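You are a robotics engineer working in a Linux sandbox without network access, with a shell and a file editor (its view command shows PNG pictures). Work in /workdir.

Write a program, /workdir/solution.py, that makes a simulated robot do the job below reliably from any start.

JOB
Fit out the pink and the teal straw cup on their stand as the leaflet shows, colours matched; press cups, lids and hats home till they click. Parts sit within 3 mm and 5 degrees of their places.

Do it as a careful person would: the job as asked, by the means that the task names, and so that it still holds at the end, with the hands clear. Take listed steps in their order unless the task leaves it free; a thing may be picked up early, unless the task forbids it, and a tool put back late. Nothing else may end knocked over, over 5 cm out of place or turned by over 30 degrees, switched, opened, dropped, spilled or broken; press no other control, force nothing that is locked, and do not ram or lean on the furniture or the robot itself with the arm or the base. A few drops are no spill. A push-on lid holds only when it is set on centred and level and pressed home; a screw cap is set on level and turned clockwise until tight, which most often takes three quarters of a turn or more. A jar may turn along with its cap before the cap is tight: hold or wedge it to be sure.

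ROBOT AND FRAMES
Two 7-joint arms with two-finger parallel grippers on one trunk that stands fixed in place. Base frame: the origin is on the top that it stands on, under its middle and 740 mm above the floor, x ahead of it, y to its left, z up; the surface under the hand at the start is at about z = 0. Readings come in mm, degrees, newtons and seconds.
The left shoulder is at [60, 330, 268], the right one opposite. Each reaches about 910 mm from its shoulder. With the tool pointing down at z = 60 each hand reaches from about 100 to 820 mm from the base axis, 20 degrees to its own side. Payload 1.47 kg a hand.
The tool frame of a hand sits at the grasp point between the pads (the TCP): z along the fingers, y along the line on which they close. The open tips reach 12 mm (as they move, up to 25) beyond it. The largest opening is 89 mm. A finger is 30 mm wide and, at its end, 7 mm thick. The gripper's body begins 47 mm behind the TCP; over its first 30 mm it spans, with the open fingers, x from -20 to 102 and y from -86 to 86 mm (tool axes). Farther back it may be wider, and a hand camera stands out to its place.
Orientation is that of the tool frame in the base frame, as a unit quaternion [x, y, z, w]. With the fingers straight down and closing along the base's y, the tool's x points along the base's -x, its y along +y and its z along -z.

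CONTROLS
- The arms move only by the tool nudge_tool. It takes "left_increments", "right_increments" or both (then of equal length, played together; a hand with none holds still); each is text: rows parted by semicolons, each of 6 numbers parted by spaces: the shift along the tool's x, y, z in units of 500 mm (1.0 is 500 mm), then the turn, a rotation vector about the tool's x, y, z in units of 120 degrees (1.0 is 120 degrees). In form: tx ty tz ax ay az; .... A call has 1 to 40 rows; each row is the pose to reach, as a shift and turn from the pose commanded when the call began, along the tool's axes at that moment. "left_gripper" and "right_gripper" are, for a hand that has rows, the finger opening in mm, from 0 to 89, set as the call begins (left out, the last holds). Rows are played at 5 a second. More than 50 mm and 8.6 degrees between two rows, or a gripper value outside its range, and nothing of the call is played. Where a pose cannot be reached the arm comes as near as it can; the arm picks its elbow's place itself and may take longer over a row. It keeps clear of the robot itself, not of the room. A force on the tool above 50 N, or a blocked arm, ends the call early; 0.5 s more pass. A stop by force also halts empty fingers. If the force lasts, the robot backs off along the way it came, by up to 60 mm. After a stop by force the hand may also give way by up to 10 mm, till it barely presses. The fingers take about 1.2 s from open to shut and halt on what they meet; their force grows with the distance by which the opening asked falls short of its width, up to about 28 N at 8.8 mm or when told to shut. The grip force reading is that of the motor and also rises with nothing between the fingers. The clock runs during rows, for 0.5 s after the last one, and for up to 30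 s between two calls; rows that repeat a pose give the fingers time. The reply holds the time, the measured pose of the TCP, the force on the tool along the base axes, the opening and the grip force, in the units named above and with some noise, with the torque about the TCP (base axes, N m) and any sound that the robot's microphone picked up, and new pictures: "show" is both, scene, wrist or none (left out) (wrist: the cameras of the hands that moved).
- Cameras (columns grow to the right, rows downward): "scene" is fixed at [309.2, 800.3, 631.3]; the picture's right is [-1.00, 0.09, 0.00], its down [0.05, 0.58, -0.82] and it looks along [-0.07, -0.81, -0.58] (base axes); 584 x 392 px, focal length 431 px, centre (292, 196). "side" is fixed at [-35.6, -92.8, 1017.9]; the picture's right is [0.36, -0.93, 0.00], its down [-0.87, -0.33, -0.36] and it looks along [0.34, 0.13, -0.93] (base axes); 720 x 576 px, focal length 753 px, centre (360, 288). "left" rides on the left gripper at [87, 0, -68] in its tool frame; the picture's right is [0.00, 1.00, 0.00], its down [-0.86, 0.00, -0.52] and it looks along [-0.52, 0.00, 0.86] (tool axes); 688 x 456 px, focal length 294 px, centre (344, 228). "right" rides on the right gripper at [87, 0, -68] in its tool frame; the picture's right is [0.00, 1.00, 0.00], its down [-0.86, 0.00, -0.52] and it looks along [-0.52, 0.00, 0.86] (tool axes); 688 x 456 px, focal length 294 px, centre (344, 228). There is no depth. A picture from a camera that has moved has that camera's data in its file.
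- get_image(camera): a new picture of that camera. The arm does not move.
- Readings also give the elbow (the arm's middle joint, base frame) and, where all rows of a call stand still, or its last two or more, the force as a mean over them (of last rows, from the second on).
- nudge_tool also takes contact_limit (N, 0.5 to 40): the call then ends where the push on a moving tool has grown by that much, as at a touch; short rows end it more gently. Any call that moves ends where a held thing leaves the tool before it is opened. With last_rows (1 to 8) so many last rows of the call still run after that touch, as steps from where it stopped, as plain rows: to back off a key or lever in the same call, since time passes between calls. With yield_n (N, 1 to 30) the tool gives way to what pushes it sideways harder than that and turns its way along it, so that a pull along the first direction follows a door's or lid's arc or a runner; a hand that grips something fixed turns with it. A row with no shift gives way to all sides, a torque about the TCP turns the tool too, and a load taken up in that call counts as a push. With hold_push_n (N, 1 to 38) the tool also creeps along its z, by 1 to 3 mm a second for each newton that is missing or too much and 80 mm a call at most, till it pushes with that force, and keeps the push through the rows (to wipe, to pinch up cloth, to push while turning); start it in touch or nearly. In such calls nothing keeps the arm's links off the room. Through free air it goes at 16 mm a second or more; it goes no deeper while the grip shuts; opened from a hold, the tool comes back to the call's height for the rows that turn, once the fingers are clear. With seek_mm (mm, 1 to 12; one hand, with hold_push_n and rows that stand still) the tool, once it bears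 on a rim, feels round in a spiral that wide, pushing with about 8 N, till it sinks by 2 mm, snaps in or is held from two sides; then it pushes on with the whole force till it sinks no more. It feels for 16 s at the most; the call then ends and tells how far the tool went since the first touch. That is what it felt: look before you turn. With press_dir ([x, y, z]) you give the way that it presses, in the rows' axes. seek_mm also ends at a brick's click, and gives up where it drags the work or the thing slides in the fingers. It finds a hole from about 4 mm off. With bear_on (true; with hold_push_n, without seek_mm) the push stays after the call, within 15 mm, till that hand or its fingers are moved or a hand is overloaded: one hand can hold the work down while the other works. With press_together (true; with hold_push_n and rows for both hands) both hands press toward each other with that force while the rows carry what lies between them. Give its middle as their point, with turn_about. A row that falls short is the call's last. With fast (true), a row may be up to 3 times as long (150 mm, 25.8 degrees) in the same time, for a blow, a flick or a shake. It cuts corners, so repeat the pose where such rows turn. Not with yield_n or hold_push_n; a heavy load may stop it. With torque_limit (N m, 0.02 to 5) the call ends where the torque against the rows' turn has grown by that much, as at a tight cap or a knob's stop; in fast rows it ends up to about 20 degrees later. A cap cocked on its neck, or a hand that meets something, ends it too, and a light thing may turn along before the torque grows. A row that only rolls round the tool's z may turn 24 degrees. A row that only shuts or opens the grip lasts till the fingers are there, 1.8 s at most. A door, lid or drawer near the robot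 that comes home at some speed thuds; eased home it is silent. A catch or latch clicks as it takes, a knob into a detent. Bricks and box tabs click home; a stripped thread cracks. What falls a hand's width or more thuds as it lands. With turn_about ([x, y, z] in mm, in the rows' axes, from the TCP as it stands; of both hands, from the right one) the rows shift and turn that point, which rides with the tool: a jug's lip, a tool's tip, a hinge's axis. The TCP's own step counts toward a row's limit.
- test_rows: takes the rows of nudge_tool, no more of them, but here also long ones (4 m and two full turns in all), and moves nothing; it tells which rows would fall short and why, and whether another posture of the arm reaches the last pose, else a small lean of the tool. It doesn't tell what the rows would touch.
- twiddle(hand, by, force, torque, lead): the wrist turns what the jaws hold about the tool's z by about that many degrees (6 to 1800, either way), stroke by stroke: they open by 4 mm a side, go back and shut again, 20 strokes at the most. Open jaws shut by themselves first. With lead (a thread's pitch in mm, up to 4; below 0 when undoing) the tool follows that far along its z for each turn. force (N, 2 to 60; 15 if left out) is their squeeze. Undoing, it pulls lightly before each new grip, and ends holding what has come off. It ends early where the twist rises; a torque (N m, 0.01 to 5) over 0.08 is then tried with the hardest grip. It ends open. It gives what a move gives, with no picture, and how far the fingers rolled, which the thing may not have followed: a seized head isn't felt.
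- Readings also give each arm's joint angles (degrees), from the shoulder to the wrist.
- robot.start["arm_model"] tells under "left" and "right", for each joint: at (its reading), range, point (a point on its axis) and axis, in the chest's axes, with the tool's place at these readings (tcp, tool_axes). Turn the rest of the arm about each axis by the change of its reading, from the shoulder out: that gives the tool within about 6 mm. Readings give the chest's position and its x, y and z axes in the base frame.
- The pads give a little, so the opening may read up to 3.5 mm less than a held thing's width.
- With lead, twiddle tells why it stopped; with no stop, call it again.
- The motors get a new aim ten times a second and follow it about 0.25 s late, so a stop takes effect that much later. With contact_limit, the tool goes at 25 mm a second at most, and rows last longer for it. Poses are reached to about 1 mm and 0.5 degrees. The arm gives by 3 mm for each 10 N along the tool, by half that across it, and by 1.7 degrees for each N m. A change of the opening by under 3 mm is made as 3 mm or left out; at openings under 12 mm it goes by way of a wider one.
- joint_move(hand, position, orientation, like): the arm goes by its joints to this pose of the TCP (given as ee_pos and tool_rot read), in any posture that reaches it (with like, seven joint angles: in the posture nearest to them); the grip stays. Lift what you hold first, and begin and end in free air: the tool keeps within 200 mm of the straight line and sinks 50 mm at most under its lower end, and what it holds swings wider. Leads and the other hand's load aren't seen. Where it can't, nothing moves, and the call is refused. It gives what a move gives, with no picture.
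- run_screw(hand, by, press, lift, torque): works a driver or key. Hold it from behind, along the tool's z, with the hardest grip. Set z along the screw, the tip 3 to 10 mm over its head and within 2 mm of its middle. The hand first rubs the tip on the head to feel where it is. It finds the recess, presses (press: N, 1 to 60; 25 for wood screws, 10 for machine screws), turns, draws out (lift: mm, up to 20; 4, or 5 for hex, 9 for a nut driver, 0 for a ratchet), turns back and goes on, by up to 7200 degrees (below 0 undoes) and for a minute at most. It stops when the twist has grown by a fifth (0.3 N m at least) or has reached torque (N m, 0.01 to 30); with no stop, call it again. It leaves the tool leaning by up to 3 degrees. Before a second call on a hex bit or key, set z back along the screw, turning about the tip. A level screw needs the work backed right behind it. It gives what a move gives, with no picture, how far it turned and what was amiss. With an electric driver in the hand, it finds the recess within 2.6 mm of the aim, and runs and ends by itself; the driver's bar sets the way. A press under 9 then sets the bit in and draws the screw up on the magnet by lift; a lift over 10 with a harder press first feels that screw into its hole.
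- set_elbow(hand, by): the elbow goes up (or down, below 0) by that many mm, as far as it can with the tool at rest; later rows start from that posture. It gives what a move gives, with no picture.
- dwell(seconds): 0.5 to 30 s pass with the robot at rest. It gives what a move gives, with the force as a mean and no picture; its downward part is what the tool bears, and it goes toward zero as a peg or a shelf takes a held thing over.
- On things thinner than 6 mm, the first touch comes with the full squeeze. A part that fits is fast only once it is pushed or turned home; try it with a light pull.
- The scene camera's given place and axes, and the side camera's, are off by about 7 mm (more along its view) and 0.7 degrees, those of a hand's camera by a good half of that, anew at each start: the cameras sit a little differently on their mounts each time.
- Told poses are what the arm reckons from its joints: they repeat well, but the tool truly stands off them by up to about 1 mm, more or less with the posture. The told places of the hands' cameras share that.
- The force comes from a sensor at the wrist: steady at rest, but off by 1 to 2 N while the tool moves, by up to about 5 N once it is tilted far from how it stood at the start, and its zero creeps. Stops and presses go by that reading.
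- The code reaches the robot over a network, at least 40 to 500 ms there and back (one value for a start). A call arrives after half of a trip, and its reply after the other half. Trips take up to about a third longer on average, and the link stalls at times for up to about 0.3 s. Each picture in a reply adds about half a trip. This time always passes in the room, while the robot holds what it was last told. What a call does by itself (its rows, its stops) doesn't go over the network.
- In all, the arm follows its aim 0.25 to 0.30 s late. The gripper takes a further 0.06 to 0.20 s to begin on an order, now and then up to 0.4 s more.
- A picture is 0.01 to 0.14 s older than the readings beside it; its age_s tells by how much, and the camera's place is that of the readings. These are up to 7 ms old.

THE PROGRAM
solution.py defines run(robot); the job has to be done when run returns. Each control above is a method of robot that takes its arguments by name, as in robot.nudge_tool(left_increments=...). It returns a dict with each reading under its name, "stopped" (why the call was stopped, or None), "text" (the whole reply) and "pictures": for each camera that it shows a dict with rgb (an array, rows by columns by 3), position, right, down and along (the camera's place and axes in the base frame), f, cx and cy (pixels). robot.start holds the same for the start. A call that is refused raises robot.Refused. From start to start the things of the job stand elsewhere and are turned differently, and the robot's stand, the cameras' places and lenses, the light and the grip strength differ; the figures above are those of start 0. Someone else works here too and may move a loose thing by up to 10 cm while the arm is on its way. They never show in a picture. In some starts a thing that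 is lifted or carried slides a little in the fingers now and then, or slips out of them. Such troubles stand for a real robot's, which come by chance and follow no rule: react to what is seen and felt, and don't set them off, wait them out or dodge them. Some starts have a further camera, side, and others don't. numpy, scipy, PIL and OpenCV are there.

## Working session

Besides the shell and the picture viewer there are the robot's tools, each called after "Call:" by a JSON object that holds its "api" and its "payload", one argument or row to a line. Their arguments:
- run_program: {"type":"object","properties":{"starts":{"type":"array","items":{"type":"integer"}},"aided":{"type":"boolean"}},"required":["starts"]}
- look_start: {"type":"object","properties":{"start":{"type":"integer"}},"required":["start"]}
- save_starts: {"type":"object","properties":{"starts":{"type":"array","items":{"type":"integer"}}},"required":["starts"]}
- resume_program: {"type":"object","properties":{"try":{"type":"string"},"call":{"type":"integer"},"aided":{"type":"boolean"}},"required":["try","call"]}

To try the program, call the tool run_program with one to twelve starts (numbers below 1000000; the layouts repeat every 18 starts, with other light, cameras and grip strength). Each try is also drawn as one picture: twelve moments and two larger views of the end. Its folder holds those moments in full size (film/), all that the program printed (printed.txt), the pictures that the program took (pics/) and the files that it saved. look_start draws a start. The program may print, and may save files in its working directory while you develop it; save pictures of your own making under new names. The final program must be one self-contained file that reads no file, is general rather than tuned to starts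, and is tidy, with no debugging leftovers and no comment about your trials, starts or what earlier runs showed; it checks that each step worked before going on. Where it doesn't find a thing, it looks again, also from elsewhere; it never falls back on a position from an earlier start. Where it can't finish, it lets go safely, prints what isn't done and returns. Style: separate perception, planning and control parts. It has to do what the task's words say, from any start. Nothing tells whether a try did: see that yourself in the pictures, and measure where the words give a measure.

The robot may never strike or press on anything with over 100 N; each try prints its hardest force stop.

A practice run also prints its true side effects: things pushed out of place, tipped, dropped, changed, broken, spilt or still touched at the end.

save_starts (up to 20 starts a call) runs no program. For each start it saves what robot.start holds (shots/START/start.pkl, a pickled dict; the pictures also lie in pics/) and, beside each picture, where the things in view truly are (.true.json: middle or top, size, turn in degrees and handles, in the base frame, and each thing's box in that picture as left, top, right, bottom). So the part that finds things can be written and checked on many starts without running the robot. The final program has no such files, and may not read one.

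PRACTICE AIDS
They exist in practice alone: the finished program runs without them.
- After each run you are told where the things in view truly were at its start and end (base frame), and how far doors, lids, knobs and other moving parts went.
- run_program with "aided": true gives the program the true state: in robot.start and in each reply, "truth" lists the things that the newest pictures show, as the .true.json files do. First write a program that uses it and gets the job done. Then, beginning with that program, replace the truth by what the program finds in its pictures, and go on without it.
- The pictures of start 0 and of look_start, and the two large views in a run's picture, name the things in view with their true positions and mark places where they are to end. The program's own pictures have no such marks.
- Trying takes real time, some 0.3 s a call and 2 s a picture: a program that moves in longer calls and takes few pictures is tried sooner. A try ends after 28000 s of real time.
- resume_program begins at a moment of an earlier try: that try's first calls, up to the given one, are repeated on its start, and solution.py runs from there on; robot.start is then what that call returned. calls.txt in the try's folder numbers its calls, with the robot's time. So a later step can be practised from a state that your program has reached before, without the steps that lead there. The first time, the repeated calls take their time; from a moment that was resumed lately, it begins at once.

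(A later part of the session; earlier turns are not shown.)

Call:
{"api": "run_program", "payload": {
  "starts": [126,127,128,131,133,134,136,137,138,139,141,143],
  "aided": true
}}

```text
start 126: the program did not end by itself; ended at 28 s after 24 calls; force stops 0; side effects: none; picture: runs/018_start126/film.png
truly, at the start (base frame, mm): white cup stand middle [231.0, 64.0, 13.0], turned 9.0 degrees; pink cup boot middle [151.0, -158.0, 21.0], turned -108.0 degrees; pink handle ring middle [367.0, -218.0, 35.0], turned 74.0 degrees; pink straw middle [365.0, -303.0, 91.0], turned -85.0 degrees; snowflake charm middle [178.0, -229.0, 21.0], turned -85.0 degrees; teal cup boot middle [277.0, 193.0, 19.0], turned -17.0 degrees; teal handle ring middle [363.0, 280.0, 40.0], turned -90.0 degrees; teal straw middle [368.0, 420.0, 91.0], turned -90.0 degrees; snowflake charm middle [188.0, 330.0, 21.0], turned -90.0 degrees; pink glitter cup middle [279.0, -295.0, 66.0], turned -85.0 degrees; pink cup lid middle [260.0, -191.0, 17.0], turned -85.0 degrees; pink straw hat middle [200.0, -284.0, 16.0], turned 16.0 degrees; teal glitter cup middle [283.0, 405.0, 66.0], turned -90.0 degrees; teal cup lid middle [273.0, 300.0, 17.0], turned -90.0 degrees; teal straw hat middle [225.0, 377.0, 15.0], turned 155.0 degrees; leaflet middle [528.0, 26.0, 133.0], turned -90.0 degrees
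truly, at the end (base frame, mm): white cup stand middle [231.0, 64.0, 13.0], turned 9.0 degrees; pink cup boot middle [151.0, -158.0, 21.0], turned -108.0 degrees; pink handle ring middle [367.0, -218.0, 35.0], turned 74.0 degrees; pink straw middle [365.0, -303.0, 91.0], turned -85.0 degrees; snowflake charm middle [178.0, -229.0, 21.0], turned -85.0 degrees; teal cup boot middle [277.0, 193.0, 19.0], turned -17.0 degrees; teal handle ring middle [363.0, 280.0, 40.0], turned -90.0 degrees; teal straw middle [368.0, 420.0, 91.0], turned -90.0 degrees; snowflake charm middle [188.0, 330.0, 21.0], turned -90.0 degrees; pink glitter cup middle [279.0, -295.0, 66.0], turned -85.0 degrees; pink cup lid middle [260.0, -191.0, 17.0], turned -85.0 degrees; pink straw hat middle [200.0, -284.0, 16.0], turned 16.0 degrees; teal glitter cup middle [283.0, 405.0, 66.0], turned -90.0 degrees; teal cup lid middle [273.0, 300.0, 17.0], turned -90.0 degrees; teal straw hat middle [225.0, 377.0, 15.0], turned 155.0 degrees; leaflet middle [528.0, 26.0, 133.0], turned -90.0 degrees

start 127: the program ran to its end; ended at 1317 s after 664 calls; force stops 0; side effects: none; picture: runs/018_start127/film.png
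truly, at the start (base frame, mm): white cup stand middle [328.0, 26.0, 13.0], turned 4.0 degrees; pink cup boot middle [243.0, -145.0, 21.0], turned -90.0 degrees; pink handle ring middle [413.0, -170.0, 40.0], turned -90.0 degrees; pink straw middle [418.0, -310.0, 91.0], turned -90.0 degrees; snowflake charm middle [238.0, -220.0, 21.0], turned -90.0 degrees; teal cup boot middle [219.0, 193.0, 19.0], turned 80.0 degrees; teal handle ring middle [409.0, 276.0, 40.0], turned -91.0 degrees; teal straw middle [416.0, 416.0, 91.0], turned -91.0 degrees; snowflake charm middle [235.0, 330.0, 21.0], turned -91.0 degrees; pink glitter cup middle [333.0, -295.0, 66.0], turned -90.0 degrees; pink cup lid middle [323.0, -190.0, 17.0], turned -90.0 degrees; pink straw hat middle [288.0, -75.0, 7.0], turned -135.0 degrees; teal glitter cup middle [331.0, 403.0, 66.0], turned -91.0 degrees; teal cup lid middle [320.0, 325.0, 17.0], turned 113.0 degrees; teal straw hat middle [263.0, 177.0, 7.0], turned 40.0 degrees; pink parts board middle [328.0, -220.0, 32.0], turned -90.0 degrees
truly, at the end (base frame, mm): white cup stand middle [328.0, 26.0, 13.0], turned 4.0 degrees; pink cup boot middle [261.0, 21.0, 29.0], turned -146.0 degrees; pink handle ring middle [261.0, 22.0, 100.0], turned 4.0 degrees; pink straw middle [261.0, 22.0, 113.0], turned -25.0 degrees; snowflake charm middle [261.0, 22.0, 149.0], turned 64.0 degrees; teal cup boot middle [396.0, 32.0, 29.0], turned 129.0 degrees; teal handle ring middle [396.0, 32.0, 100.0], turned -176.0 degrees; teal straw middle [395.0, 32.0, 113.0], turned -130.0 degrees; snowflake charm middle [395.0, 32.0, 149.0], turned 4.0 degrees; pink glitter cup middle [261.0, 21.0, 78.0], turned -26.0 degrees; pink cup lid middle [261.0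, 21.0, 136.0], turned -71.0 degrees; pink straw hat middle [261.0, 22.0, 199.0], turned -35.0 degrees; teal glitter cup middle [396.0, 32.0, 78.0], turned -118.0 degrees; teal cup lid middle [396.0, 32.0, 136.0], turned 102.0 degrees; teal straw hat middle [395.0, 32.0, 199.0], turned 85.0 degrees; teal parts board middle [325.0, 328.0, 32.0], turned -91.0 degrees

start 128: the program ran to its end; ended at 1028 s after 549 calls; force stops 0; side effects: none; picture: runs/018_start128/film.png
truly, at the start (base frame, mm): white cup stand middle [345.0, -40.0, 13.0], turned -93.0 degrees; pink cup boot middle [224.0, -189.0, 20.0], turned 157.0 degrees; pink handle ring middle [413.0, -270.0, 40.0], turned -90.0 degrees; pink straw middle [418.0, -410.0, 91.0], turned -90.0 degrees; snowflake charm middle [238.0, -320.0, 21.0], turned -90.0 degrees; teal cup boot middle [207.0, 170.0, 21.0], turned -96.0 degrees; teal handle ring middle [379.0, 177.0, 40.0], turned -96.0 degrees; teal straw middle [398.0, 316.0, 91.0], turned -96.0 degrees; snowflake charm middle [210.0, 245.0, 21.0], turned -96.0 degrees; pink glitter cup middle [297.0, -391.0, 35.0], turned 136.0 degrees; pink cup lid middle [323.0, -290.0, 17.0], turned -90.0 degrees; pink straw hat middle [175.0, -371.0, 7.0], turned -65.0 degrees; teal glitter cup middle [239.0, 326.0, 35.0], turned 108.0 degrees; teal cup lid middle [291.0, 206.0, 17.0], turned -96.0 degrees; teal straw hat middle [257.0, 152.0, 15.0], turned 174.0 degrees; leaflet middle [590.0, -176.0, 133.0], turned -83.0 degrees
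truly, at the end (base frame, mm): white cup stand middle [345.0, -40.0, 13.0], turned -93.0 degrees; pink cup boot middle [349.0, 27.0, 29.0], turned 139.0 degrees; pink handle ring middle [349.0, 27.0, 100.0], turned -92.0 degrees; pink straw middle [348.0, 27.0, 113.0], turned -17.0 degrees; snowflake charm middle [349.0, 27.0, 149.0], turned 147.0 degrees; teal cup boot middle [342.0, -108.0, 29.0], turned -52.0 degrees; teal handle ring middle [342.0, -108.0, 100.0], turned -93.0 degrees; teal straw middle [341.0, -108.0, 113.0], turned -157.0 degrees; snowflake charm middle [341.0, -108.0, 149.0], turned 88.0 degrees; pink glitter cup middle [349.0, 27.0, 78.0], turned -50.0 degrees; pink cup lid middle [349.0, 27.0, 136.0], turned -33.0 degrees; pink straw hat middle [175.0, -371.0, 7.0], turned -65.0 degrees; teal glitter cup middle [342.0, -108.0, 78.0], turned -153.0 degrees; teal cup lid middle [342.0, -108.0, 136.0], turned -38.0 degrees; teal straw hat middle [257.0, 151.0, 15.0], turned 174.0 degrees; pink parts board middle [328.0, -320.0, 32.0], turned -90.0 degrees
Stopped: no way to take the hat. Not done: pink hat, teal hat.

start 131: the program ran to its end; ended at 1346 s after 622 calls; force stops 0; side effects: none; picture: runs/018_start131/film.png
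truly, at the start (base frame, mm): white cup stand middle [378.0, 102.0, 13.0], turned -92.0 degrees; pink cup boot middle [228.0, -106.0, 21.0], turned 24.0 degrees; pink handle ring middle [410.0, -162.0, 40.0], turned -96.0 degrees; pink straw middle [401.0, -302.0, 91.0], turned -96.0 degrees; snowflake charm middle [231.0, -195.0, 21.0], turned -96.0 degrees; teal cup boot middle [217.0, 454.0, 21.0], turned 32.0 degrees; teal handle ring middle [415.0, 332.0, 40.0], turned -89.0 degrees; teal straw middle [418.0, 472.0, 91.0], turned -89.0 degrees; snowflake charm middle [239.0, 380.0, 21.0], turned -89.0 degrees; pink glitter cup middle [308.0, -250.0, 35.0], turned -179.0 degrees; pink cup lid middle [337.0, -162.0, 17.0], turned 176.0 degrees; pink straw hat middle [207.0, -237.0, 16.0], turned -11.0 degrees; teal glitter cup middle [305.0, 397.0, 35.0], turned 179.0 degrees; teal cup lid middle [244.0, 269.0, 17.0], turned -83.0 degrees; teal straw hat middle [412.0, 430.0, 15.0], turned 4.0 degrees; leaflet middle [602.0, 48.0, 133.0], turned -90.0 degrees
truly, at the end (base frame, mm): white cup stand middle [378.0, 102.0, 13.0], turned -92.0 degrees; pink cup boot middle [381.0, 171.0, 29.0], turned -68.0 degrees; pink handle ring middle [381.0, 171.0, 101.0], turned -94.0 degrees; snowflake charm middle [381.0, 170.0, 152.0], turned -95.0 degrees; teal cup boot middle [376.0, 35.0, 29.0], turned -15.0 degrees; teal handle ring middle [376.0, 35.0, 100.0], turned -92.0 degrees; teal straw middle [376.0, 35.0, 113.0], turned -150.0 degrees; snowflake charm middle [377.0, 35.0, 149.0], turned -32.0 degrees; pink glitter cup middle [381.0, 171.0, 79.0], turned -168.0 degrees; pink cup lid middle [381.0, 170.0, 139.0], turned -172.0 degrees; teal glitter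 cup middle [376.0, 35.0, 78.0], turned 54.0 degrees; teal cup lid middle [376.0, 35.0, 136.0], turned -54.0 degrees; teal straw hat middle [376.0, 35.0, 199.0], turned 79.0 degrees; teal parts board middle [329.0, 381.0, 32.0], turned -89.0 degrees; pink parts board middle [320.0, -203.0, 32.0], turned -96.0 degrees
No click was heard from the pink cup.

start 133: the program ran to its end; ended at 1325 s after 665 calls; force stops 0; side effects: none; picture: runs/018_start133/film.png
truly, at the start (base frame, mm): white cup stand middle [231.0, 37.0, 13.0], turned -161.0 degrees; pink cup boot middle [183.0, -136.0, 21.0], turned 11.0 degrees; pink handle ring middle [376.0, -170.0, 40.0], turned -89.0 degrees; pink straw middle [383.0, -310.0, 91.0], turned -89.0 degrees; snowflake charm middle [202.0, -222.0, 21.0], turned -89.0 degrees; teal cup boot middle [193.0, 255.0, 21.0], turned -90.0 degrees; teal handle ring middle [363.0, 280.0, 40.0], turned -90.0 degrees; teal straw middle [368.0, 420.0, 91.0], turned -90.0 degrees; snowflake charm middle [188.0, 330.0, 21.0], turned -90.0 degrees; pink glitter cup middle [297.0, -296.0, 66.0], turned -89.0 degrees; pink cup lid middle [286.0, -191.0, 17.0], turned -89.0 degrees; pink straw hat middle [242.0, -274.0, 16.0], turned 91.0 degrees; teal glitter cup middle [279.0, 378.0, 35.0], turned -54.0 degrees; teal cup lid middle [273.0, 300.0, 17.0], turned -90.0 degrees; teal straw hat middle [144.0, 406.0, 7.0], turned 138.0 degrees; leaflet middle [553.0, -3.0, 133.0], turned -88.0 degrees
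truly, at the end (base frame, mm): white cup stand middle [231.0, 37.0, 13.0], turned -161.0 degrees; pink cup boot middle [296.0, 59.0, 29.0], turned -44.0 degrees; pink handle ring middle [296.0, 59.0, 100.0], turned 19.0 degrees; pink straw middle [295.0, 60.0, 113.0], turned -24.0 degrees; snowflake charm middle [296.0, 59.0, 149.0], turned 139.0 degrees; teal cup boot middle [168.0, 14.0, 29.0], turned -56.0 degrees; teal handle ring middle [168.0, 15.0, 100.0], turned -161.0 degrees; teal straw middle [168.0, 14.0, 113.0], turned -176.0 degrees; snowflake charm middle [168.0, 14.0, 149.0], turned -101.0 degrees; pink glitter cup middle [296.0, 59.0, 78.0], turned -10.0 degrees; pink cup lid middle [296.0, 59.0, 136.0], turned -85.0 degrees; pink straw hat middle [296.0, 59.0, 199.0], turned -78.0 degrees; teal glitter cup middle [168.0, 14.0, 78.0], turned 8.0 degrees; teal cup lid middle [168.0, 14.0, 136.0], turned -70.0 degrees; teal straw hat middle [144.0, 406.0, 7.0], turned 138.0 degrees; pink parts board middle [292.0, -221.0, 32.0], turned -89.0 degrees
Stopped: no way to take the hat. Not done: teal hat.

start 134: the program ran to its end; ended at 1282 s after 649 calls; force stops 0; side effects: none; picture: runs/018_start134/film.png
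truly, at the start (base frame, mm): white cup stand middle [286.0, -16.0, 13.0], turned 176.0 degrees; pink cup boot middle [209.0, -252.0, 21.0], turned -89.0 degrees; pink handle ring middle [380.0, -274.0, 40.0], turned -89.0 degrees; pink straw middle [387.0, -414.0, 91.0], turned -89.0 degrees; snowflake charm middle [205.0, -327.0, 21.0], turned -89.0 degrees; teal cup boot middle [196.0, 132.0, 20.0], turned 29.0 degrees; teal handle ring middle [413.0, 180.0, 40.0], turned -90.0 degrees; teal straw middle [418.0, 320.0, 91.0], turned -90.0 degrees; snowflake charm middle [238.0, 230.0, 21.0], turned -90.0 degrees; pink glitter cup middle [293.0, -363.0, 35.0], turned -42.0 degrees; pink cup lid middle [288.0, -244.0, 17.0], turned -14.0 degrees; pink straw hat middle [223.0, -379.0, 16.0], turned 141.0 degrees; teal glitter cup middle [360.0, 305.0, 35.0], turned 168.0 degrees; teal cup lid middle [323.0, 200.0, 17.0], turned -90.0 degrees; teal straw hat middle [215.0, 312.0, 15.0], turned 60.0 degrees; teal parts board middle [328.0, 230.0, 32.0], turned -90.0 degrees
truly, at the end (base frame, mm): white cup stand middle [286.0, -16.0, 13.0], turned 176.0 degrees; pink cup boot middle [355.0, -20.0, 29.0], turned -79.0 degrees; pink handle ring middle [354.0, -20.0, 100.0], turned -4.0 degrees; pink straw middle [354.0, -21.0, 113.0], turned -33.0 degrees; snowflake charm middle [354.0, -20.0, 149.0], turned 117.0 degrees; teal cup boot middle [219.0, -12.0, 29.0], turned 25.0 degrees; teal handle ring middle [219.0, -11.0, 100.0], turned 176.0 degrees; teal straw middle [219.0, -11.0, 113.0], turned -154.0 degrees; snowflake charm middle [218.0, -12.0, 149.0], turned 116.0 degrees; pink glitter cup middle [355.0, -20.0, 78.0], turned 7.0 degrees; pink cup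 lid middle [355.0, -20.0, 136.0], turned 13.0 degrees; pink straw hat middle [355.0, -21.0, 199.0], turned -101.0 degrees; teal glitter cup middle [219.0, -12.0, 78.0], turned -23.0 degrees; teal cup lid middle [219.0, -12.0, 136.0], turned -138.0 degrees; teal straw hat middle [216.0, -13.0, 199.0], turned 4.0 degrees; pink parts board middle [295.0, -326.0, 32.0], turned -89.0 degrees

start 136: the program ran to its end; ended at 1193 s after 628 calls; force stops 0; side effects: none; picture: runs/018_start136/film.png
truly, at the start (base frame, mm): white cup stand middle [323.0, 103.0, 13.0], turned -166.0 degrees; pink cup boot middle [253.0, -101.0, 21.0], turned -91.0 degrees; pink handle ring middle [423.0, -129.0, 40.0], turned -91.0 degrees; pink straw middle [425.0, -269.0, 91.0], turned -91.0 degrees; snowflake charm middle [247.0, -176.0, 21.0], turned -91.0 degrees; teal cup boot middle [217.0, 258.0, 21.0], turned 177.0 degrees; teal handle ring middle [417.0, 328.0, 40.0], turned -83.0 degrees; teal straw middle [405.0, 467.0, 91.0], turned -83.0 degrees; snowflake charm middle [237.0, 357.0, 21.0], turned -83.0 degrees; pink glitter cup middle [230.0, -253.0, 35.0], turned 15.0 degrees; pink cup lid middle [339.0, -179.0, 17.0], turned -55.0 degrees; pink straw hat middle [344.0, -37.0, 7.0], turned 95.0 degrees; teal glitter cup middle [323.0, 442.0, 66.0], turned -83.0 degrees; teal cup lid middle [309.0, 249.0, 17.0], turned -28.0 degrees; teal straw hat middle [218.0, 397.0, 15.0], turned -100.0 degrees; teal parts board middle [327.0, 367.0, 32.0], turned -83.0 degrees
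truly, at the end (base frame, mm): white cup stand middle [323.0, 103.0, 13.0], turned -166.0 degrees; pink cup boot middle [388.0, 120.0, 29.0], turned -46.0 degrees; pink handle ring middle [389.0, 119.0, 100.0], turned 14.0 degrees; pink straw middle [388.0, 120.0, 113.0], turned -32.0 degrees; snowflake charm middle [388.0, 119.0, 149.0], turned -46.0 degrees; teal cup boot middle [258.0, 87.0, 29.0], turned -168.0 degrees; teal handle ring middle [258.0, 87.0, 100.0], turned -166.0 degrees; teal straw middle [258.0, 86.0, 113.0], turned -143.0 degrees; snowflake charm middle [258.0, 87.0, 149.0], turned 14.0 degrees; pink glitter cup middle [388.0, 120.0, 78.0], turned -117.0 degrees; pink cup lid middle [388.0, 120.0, 136.0], turned -10.0 degrees; pink straw hat middle [388.0, 120.0, 199.0], turned 179.0 degrees; teal glitter cup middle [258.0, 87.0, 78.0], turned -158.0 degrees; teal cup lid middle [258.0, 87.0, 136.0], turned -74.0 degrees; teal straw hat middle [258.0, 87.0, 199.0], turned 65.0 degrees; teal parts board middle [327.0, 367.0, 32.0], turned -83.0 degrees

start 137: the program ran to its end; ended at 1330 s after 681 calls; force stops 0; side effects: none; picture: runs/018_start137/film.png
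truly, at the start (base frame, mm): white cup stand middle [274.0, 20.0, 13.0], turned 18.0 degrees; pink cup boot middle [233.0, -188.0, 21.0], turned 145.0 degrees; pink handle ring middle [419.0, -225.0, 40.0], turned -92.0 degrees; pink straw middle [418.0, -365.0, 91.0], turned -92.0 degrees; snowflake charm middle [242.0, -268.0, 21.0], turned -92.0 degrees; teal cup boot middle [259.0, 198.0, 21.0], turned -90.0 degrees; teal handle ring middle [429.0, 223.0, 40.0], turned -90.0 degrees; teal straw middle [435.0, 363.0, 91.0], turned -90.0 degrees; snowflake charm middle [254.0, 273.0, 21.0], turned -90.0 degrees; pink glitter cup middle [333.0, -347.0, 66.0], turned -92.0 degrees; pink cup lid middle [336.0, -219.0, 17.0], turned 10.0 degrees; pink straw hat middle [298.0, -136.0, 11.0], turned 128.0 degrees; teal glitter cup middle [253.0, 339.0, 35.0], turned -47.0 degrees; teal cup lid middle [335.0, 214.0, 17.0], turned -94.0 degrees; teal straw hat middle [439.0, 333.0, 15.0], turned -14.0 degrees; teal parts board middle [344.0, 273.0, 32.0], turned -90.0 degrees
truly, at the end (base frame, mm): white cup stand middle [274.0, 20.0, 13.0], turned 18.0 degrees; pink cup boot middle [211.0, -2.0, 29.0], turned 133.0 degrees; pink handle ring middle [211.0, -2.0, 100.0], turned 18.0 degrees; pink straw middle [211.0, -2.0, 113.0], turned -16.0 degrees; snowflake charm middle [211.0, -1.0, 149.0], turned 138.0 degrees; teal cup boot middle [339.0, 42.0, 29.0], turned -101.0 degrees; teal handle ring middle [339.0, 42.0, 100.0], turned -162.0 degrees; teal straw middle [339.0, 42.0, 113.0], turned -147.0 degrees; snowflake charm middle [340.0, 42.0, 149.0], turned 19.0 degrees; pink glitter cup middle [211.0, -2.0, 78.0], turned -44.0 degrees; pink cup lid middle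 [211.0, -2.0, 136.0], turned 65.0 degrees; pink straw hat middle [211.0, -1.0, 199.0], turned 11.0 degrees; teal glitter cup middle [339.0, 42.0, 78.0], turned 66.0 degrees; teal cup lid middle [339.0, 42.0, 136.0], turned -121.0 degrees; teal straw hat middle [340.0, 40.0, 199.0], turned 114.0 degrees; pink parts board middle [331.0, -272.0, 32.0], turned -92.0 degrees

start 138: the program did not end by itself; ended at 24 s after 24 calls; force stops 0; side effects: none; picture: runs/018_start138/film.png
truly, at the start (base frame, mm): white cup stand middle [338.0, 5.0, 13.0], turned -90.0 degrees; pink cup boot middle [239.0, -218.0, 21.0], turned -86.0 degrees; pink handle ring middle [347.0, -180.0, 35.0], turned -176.0 degrees; pink straw middle [426.0, -370.0, 91.0], turned -86.0 degrees; snowflake charm middle [240.0, -293.0, 21.0], turned -86.0 degrees; teal cup boot middle [243.0, 205.0, 21.0], turned -90.0 degrees; teal handle ring middle [413.0, 230.0, 40.0], turned -90.0 degrees; teal straw middle [418.0, 370.0, 91.0], turned -90.0 degrees; snowflake charm middle [238.0, 280.0, 21.0], turned -90.0 degrees; pink glitter cup middle [314.0, -341.0, 35.0], turned 142.0 degrees; pink cup lid middle [322.0, -257.0, 17.0], turned -86.0 degrees; pink straw hat middle [395.0, -343.0, 16.0], turned -43.0 degrees; teal glitter cup middle [360.0, 339.0, 35.0], turned -115.0 degrees; teal cup lid middle [331.0, 215.0, 17.0], turned 12.0 degrees; teal straw hat middle [228.0, 331.0, 16.0], turned 161.0 degrees; teal parts board middle [328.0, 280.0, 32.0], turned -90.0 degrees
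truly, at the end (base frame, mm): white cup stand middle [338.0, 5.0, 13.0], turned -90.0 degrees; pink cup boot middle [239.0, -218.0, 21.0], turned -86.0 degrees; pink handle ring middle [347.0, -180.0, 35.0], turned -176.0 degrees; pink straw middle [426.0, -370.0, 91.0], turned -86.0 degrees; snowflake charm middle [240.0, -293.0, 21.0], turned -86.0 degrees; teal cup boot middle [243.0, 205.0, 21.0], turned -90.0 degrees; teal handle ring middle [413.0, 230.0, 40.0], turned -90.0 degrees; teal straw middle [418.0, 370.0, 91.0], turned -90.0 degrees; snowflake charm middle [238.0, 280.0, 21.0], turned -90.0 degrees; pink glitter cup middle [314.0, -341.0, 35.0], turned 142.0 degrees; pink cup lid middle [322.0, -257.0, 17.0], turned -86.0 degrees; pink straw hat middle [395.0, -343.0, 16.0], turned -43.0 degrees; teal glitter cup middle [360.0, 339.0, 35.0], turned -115.0 degrees; teal cup lid middle [331.0, 215.0, 17.0], turned 12.0 degrees; teal straw hat middle [228.0, 331.0, 16.0], turned 161.0 degrees; pink parts board middle [329.0, -286.0, 32.0], turned -86.0 degrees

start 139: the program ran to its end; ended at 1246 s after 679 calls; force stops 0; side effects: none; picture: runs/018_start139/film.png
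truly, at the start (base frame, mm): white cup stand middle [300.0, -4.0, 13.0], turned 176.0 degrees; pink cup boot middle [224.0, -174.0, 21.0], turned -122.0 degrees; pink handle ring middle [418.0, -227.0, 40.0], turned -98.0 degrees; pink straw middle [404.0, -367.0, 91.0], turned -98.0 degrees; snowflake charm middle [238.0, -253.0, 21.0], turned -98.0 degrees; teal cup boot middle [259.0, 198.0, 21.0], turned -86.0 degrees; teal handle ring middle [427.0, 234.0, 40.0], turned -86.0 degrees; teal straw middle [423.0, 374.0, 91.0], turned -86.0 degrees; snowflake charm middle [250.0, 273.0, 21.0], turned -86.0 degrees; pink glitter cup middle [301.0, -327.0, 35.0], turned -36.0 degrees; pink cup lid middle [327.0, -235.0, 17.0], turned -98.0 degrees; pink straw hat middle [228.0, -327.0, 22.0], turned -98.0 degrees; teal glitter cup middle [340.0, 353.0, 66.0], turned -86.0 degrees; teal cup lid middle [336.0, 248.0, 17.0], turned -86.0 degrees; teal straw hat middle [205.0, 353.0, 14.0], turned 79.0 degrees; leaflet middle [600.0, 6.0, 133.0], turned -87.0 degrees
truly, at the end (base frame, mm): white cup stand middle [300.0, -4.0, 13.0], turned 176.0 degrees; pink cup boot middle [368.0, -9.0, 29.0], turned -128.0 degrees; pink handle ring middle [368.0, -9.0, 100.0], turned -5.0 degrees; pink straw middle [368.0, -9.0, 113.0], turned -60.0 degrees; snowflake charm middle [368.0, -8.0, 149.0], turned 175.0 degrees; teal cup boot middle [233.0, 1.0, 29.0], turned -90.0 degrees; teal handle ring middle [233.0, 1.0, 100.0], turned 176.0 degrees; teal straw middle [233.0, 2.0, 113.0], turned -151.0 degrees; snowflake charm middle [232.0, 1.0, 149.0], turned 116.0 degrees; pink glitter cup middle [368.0, -9.0, 78.0], turned 52.0 degrees; pink cup lid middle [368.0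, -9.0, 136.0], turned -43.0 degrees; pink straw hat middle [366.0, -7.0, 199.0], turned 154.0 degrees; teal glitter cup middle [233.0, 1.0, 78.0], turned -169.0 degrees; teal cup lid middle [233.0, 1.0, 136.0], turned -127.0 degrees; teal straw hat middle [233.0, 1.0, 199.0], turned 93.0 degrees; pink parts board middle [327.0, -265.0, 32.0], turned -98.0 degrees

start 141: the program ran to its end; ended at 1133 s after 583 calls; force stops 0; side effects: none; picture: runs/018_start141/film.png
truly, at the start (base frame, mm): white cup stand middle [336.0, 60.0, 13.0], turned -177.0 degrees; pink cup boot middle [231.0, -74.0, 21.0], turned -12.0 degrees; pink handle ring middle [413.0, -120.0, 40.0], turned -90.0 degrees; pink straw middle [418.0, -260.0, 91.0], turned -90.0 degrees; snowflake charm middle [238.0, -170.0, 21.0], turned -90.0 degrees; teal cup boot middle [231.0, 279.0, 21.0], turned -53.0 degrees; teal handle ring middle [419.0, 328.0, 40.0], turned -91.0 degrees; teal straw middle [426.0, 467.0, 91.0], turned -91.0 degrees; snowflake charm middle [245.0, 380.0, 21.0], turned -91.0 degrees; pink glitter cup middle [360.0, -234.0, 35.0], turned 68.0 degrees; pink cup lid middle [315.0, -96.0, 17.0], turned 82.0 degrees; pink straw hat middle [315.0, -34.0, 7.0], turned 134.0 degrees; teal glitter cup middle [364.0, 457.0, 35.0], turned 160.0 degrees; teal cup lid middle [329.0, 349.0, 17.0], turned -91.0 degrees; teal straw hat middle [219.0, 431.0, 15.0], turned 160.0 degrees; leaflet middle [589.0, 148.0, 133.0], turned -89.0 degrees
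truly, at the end (base frame, mm): white cup stand middle [336.0, 60.0, 13.0], turned -177.0 degrees; pink cup boot middle [405.0, 63.0, 29.0], turned 22.0 degrees; pink handle ring middle [405.0, 63.0, 100.0], turned 3.0 degrees; pink straw middle [404.0, 63.0, 113.0], turned -30.0 degrees; snowflake charm middle [405.0, 64.0, 149.0], turned -57.0 degrees; teal cup boot middle [269.0, 56.0, 29.0], turned -65.0 degrees; teal handle ring middle [270.0, 55.0, 100.0], turned -177.0 degrees; teal straw middle [269.0, 56.0, 113.0], turned -163.0 degrees; snowflake charm middle [269.0, 56.0, 149.0], turned 3.0 degrees; pink glitter cup middle [405.0, 63.0, 78.0], turned -151.0 degrees; pink cup lid middle [405.0, 63.0, 136.0], turned 142.0 degrees; pink straw hat middle [315.0, -34.0, 7.0], turned 134.0 degrees; teal glitter cup middle [269.0, 56.0, 78.0], turned -17.0 degrees; teal cup lid middle [269.0, 56.0, 136.0], turned -132.0 degrees; teal straw hat middle [219.0, 431.0, 15.0], turned 160.0 degrees; teal parts board middle [335.0, 379.0, 32.0], turned -91.0 degrees
Stopped: no way to take the hat. Not done: pink hat, teal hat.

start 143: the program ran to its end; ended at 1256 s after 610 calls; force stops 0; side effects: none; picture: runs/018_start143/film.png
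truly, at the start (base frame, mm): white cup stand middle [399.0, 58.0, 13.0], turned -96.0 degrees; pink cup boot middle [235.0, -122.0, 21.0], turned 66.0 degrees; pink handle ring middle [429.0, -167.0, 40.0], turned -88.0 degrees; pink straw middle [439.0, -307.0, 91.0], turned -88.0 degrees; snowflake charm middle [256.0, -223.0, 21.0], turned -88.0 degrees; teal cup boot middle [214.0, 251.0, 21.0], turned -89.0 degrees; teal handle ring middle [383.0, 280.0, 40.0], turned -89.0 degrees; teal straw middle [385.0, 420.0, 91.0], turned -89.0 degrees; snowflake charm middle [207.0, 326.0, 21.0], turned -89.0 degrees; pink glitter cup middle [353.0, -295.0, 66.0], turned -88.0 degrees; pink cup lid middle [340.0, -152.0, 17.0], turned 2.0 degrees; pink straw hat middle [289.0, -272.0, 16.0], turned 146.0 degrees; teal glitter cup middle [313.0, 400.0, 35.0], turned 179.0 degrees; teal cup lid middle [293.0, 298.0, 17.0], turned -89.0 degrees; teal straw hat middle [255.0, 355.0, 15.0], turned -152.0 degrees; teal parts board middle [297.0, 328.0, 32.0], turned -89.0 degrees
truly, at the end (base frame, mm): white cup stand middle [399.0, 58.0, 13.0], turned -96.0 degrees; pink cup boot middle [406.0, 126.0, 29.0], turned 1.0 degrees; pink handle ring middle [406.0, 126.0, 100.0], turned 84.0 degrees; pink straw middle [406.0, 127.0, 113.0], turned -22.0 degrees; snowflake charm middle [406.0, 126.0, 149.0], turned -95.0 degrees; teal cup boot middle [391.0, -10.0, 29.0], turned -110.0 degrees; teal handle ring middle [392.0, -10.0, 100.0], turned -95.0 degrees; teal straw middle [391.0, -11.0, 113.0], turned -151.0 degrees; snowflake charm middle [392.0, -10.0, 149.0], turned 85.0 degrees; pink glitter cup middle [406.0, 126.0, 78.0], turned -33.0 degrees; pink cup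 lid middle [406.0, 126.0, 136.0], turned 41.0 degrees; pink straw hat middle [405.0, 123.0, 199.0], turned -103.0 degrees; teal glitter cup middle [391.0, -10.0, 78.0], turned 72.0 degrees; teal cup lid middle [391.0, -10.0, 136.0], turned -110.0 degrees; teal straw hat middle [393.0, -8.0, 199.0], turned 63.0 degrees; teal parts board middle [297.0, 328.0, 32.0], turned -89.0 degrees
```

```bash
cd /workdir; ls runs | tail -20; for s in 126 138; do d=$(ls -d runs/018_start$s*); echo == $d; ls $d; tail -5 $d/printed.txt; tail -8 $d/dev.txt | cut -c1-200; tail -3 $d/calls.txt | cut -c1-200; done; wc -l src/*.py
```

```text
016_start110
016_start113
016_start114
016_start115
016_start116
016_start122
017_start108
017_start115
018_start126
018_start127
018_start128
018_start131
018_start133
018_start134
018_start136
018_start137
018_start138
018_start139
018_start141
018_start143
== runs/018_start126
calls.txt
film
film.png
pics
printed.txt
replies.txt
solution.py
views.pkl
22 27.0 s joint_move
23 28.1 s dwell
24 28.1 s get_image
== runs/018_start138
calls.txt
film
film.png
pics
printed.txt
replies.txt
solution.py
views.pkl
22 22.4 s joint_move
23 23.5 s dwell
24 23.7 s get_image
    18 src/00_head.py
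   265 src/10_geometry.py
   127 src/20_parts.py
   143 src/25_robot.py
    52 src/30_world.py
   324 src/40_perception.py
   337 src/45_search.py
   122 src/47_tracking.py
   236 src/50_planning.py
   235 src/55_grasps.py
   139 src/60_control.py
   177 src/70_work.py
   378 src/80_job.py
  2553 totaltail: cannot open 'runs/018_start126/dev.txt' for reading: No such file or directory
tail: cannot open 'runs/018_start138/dev.txt' for reading: No such file or directory
```

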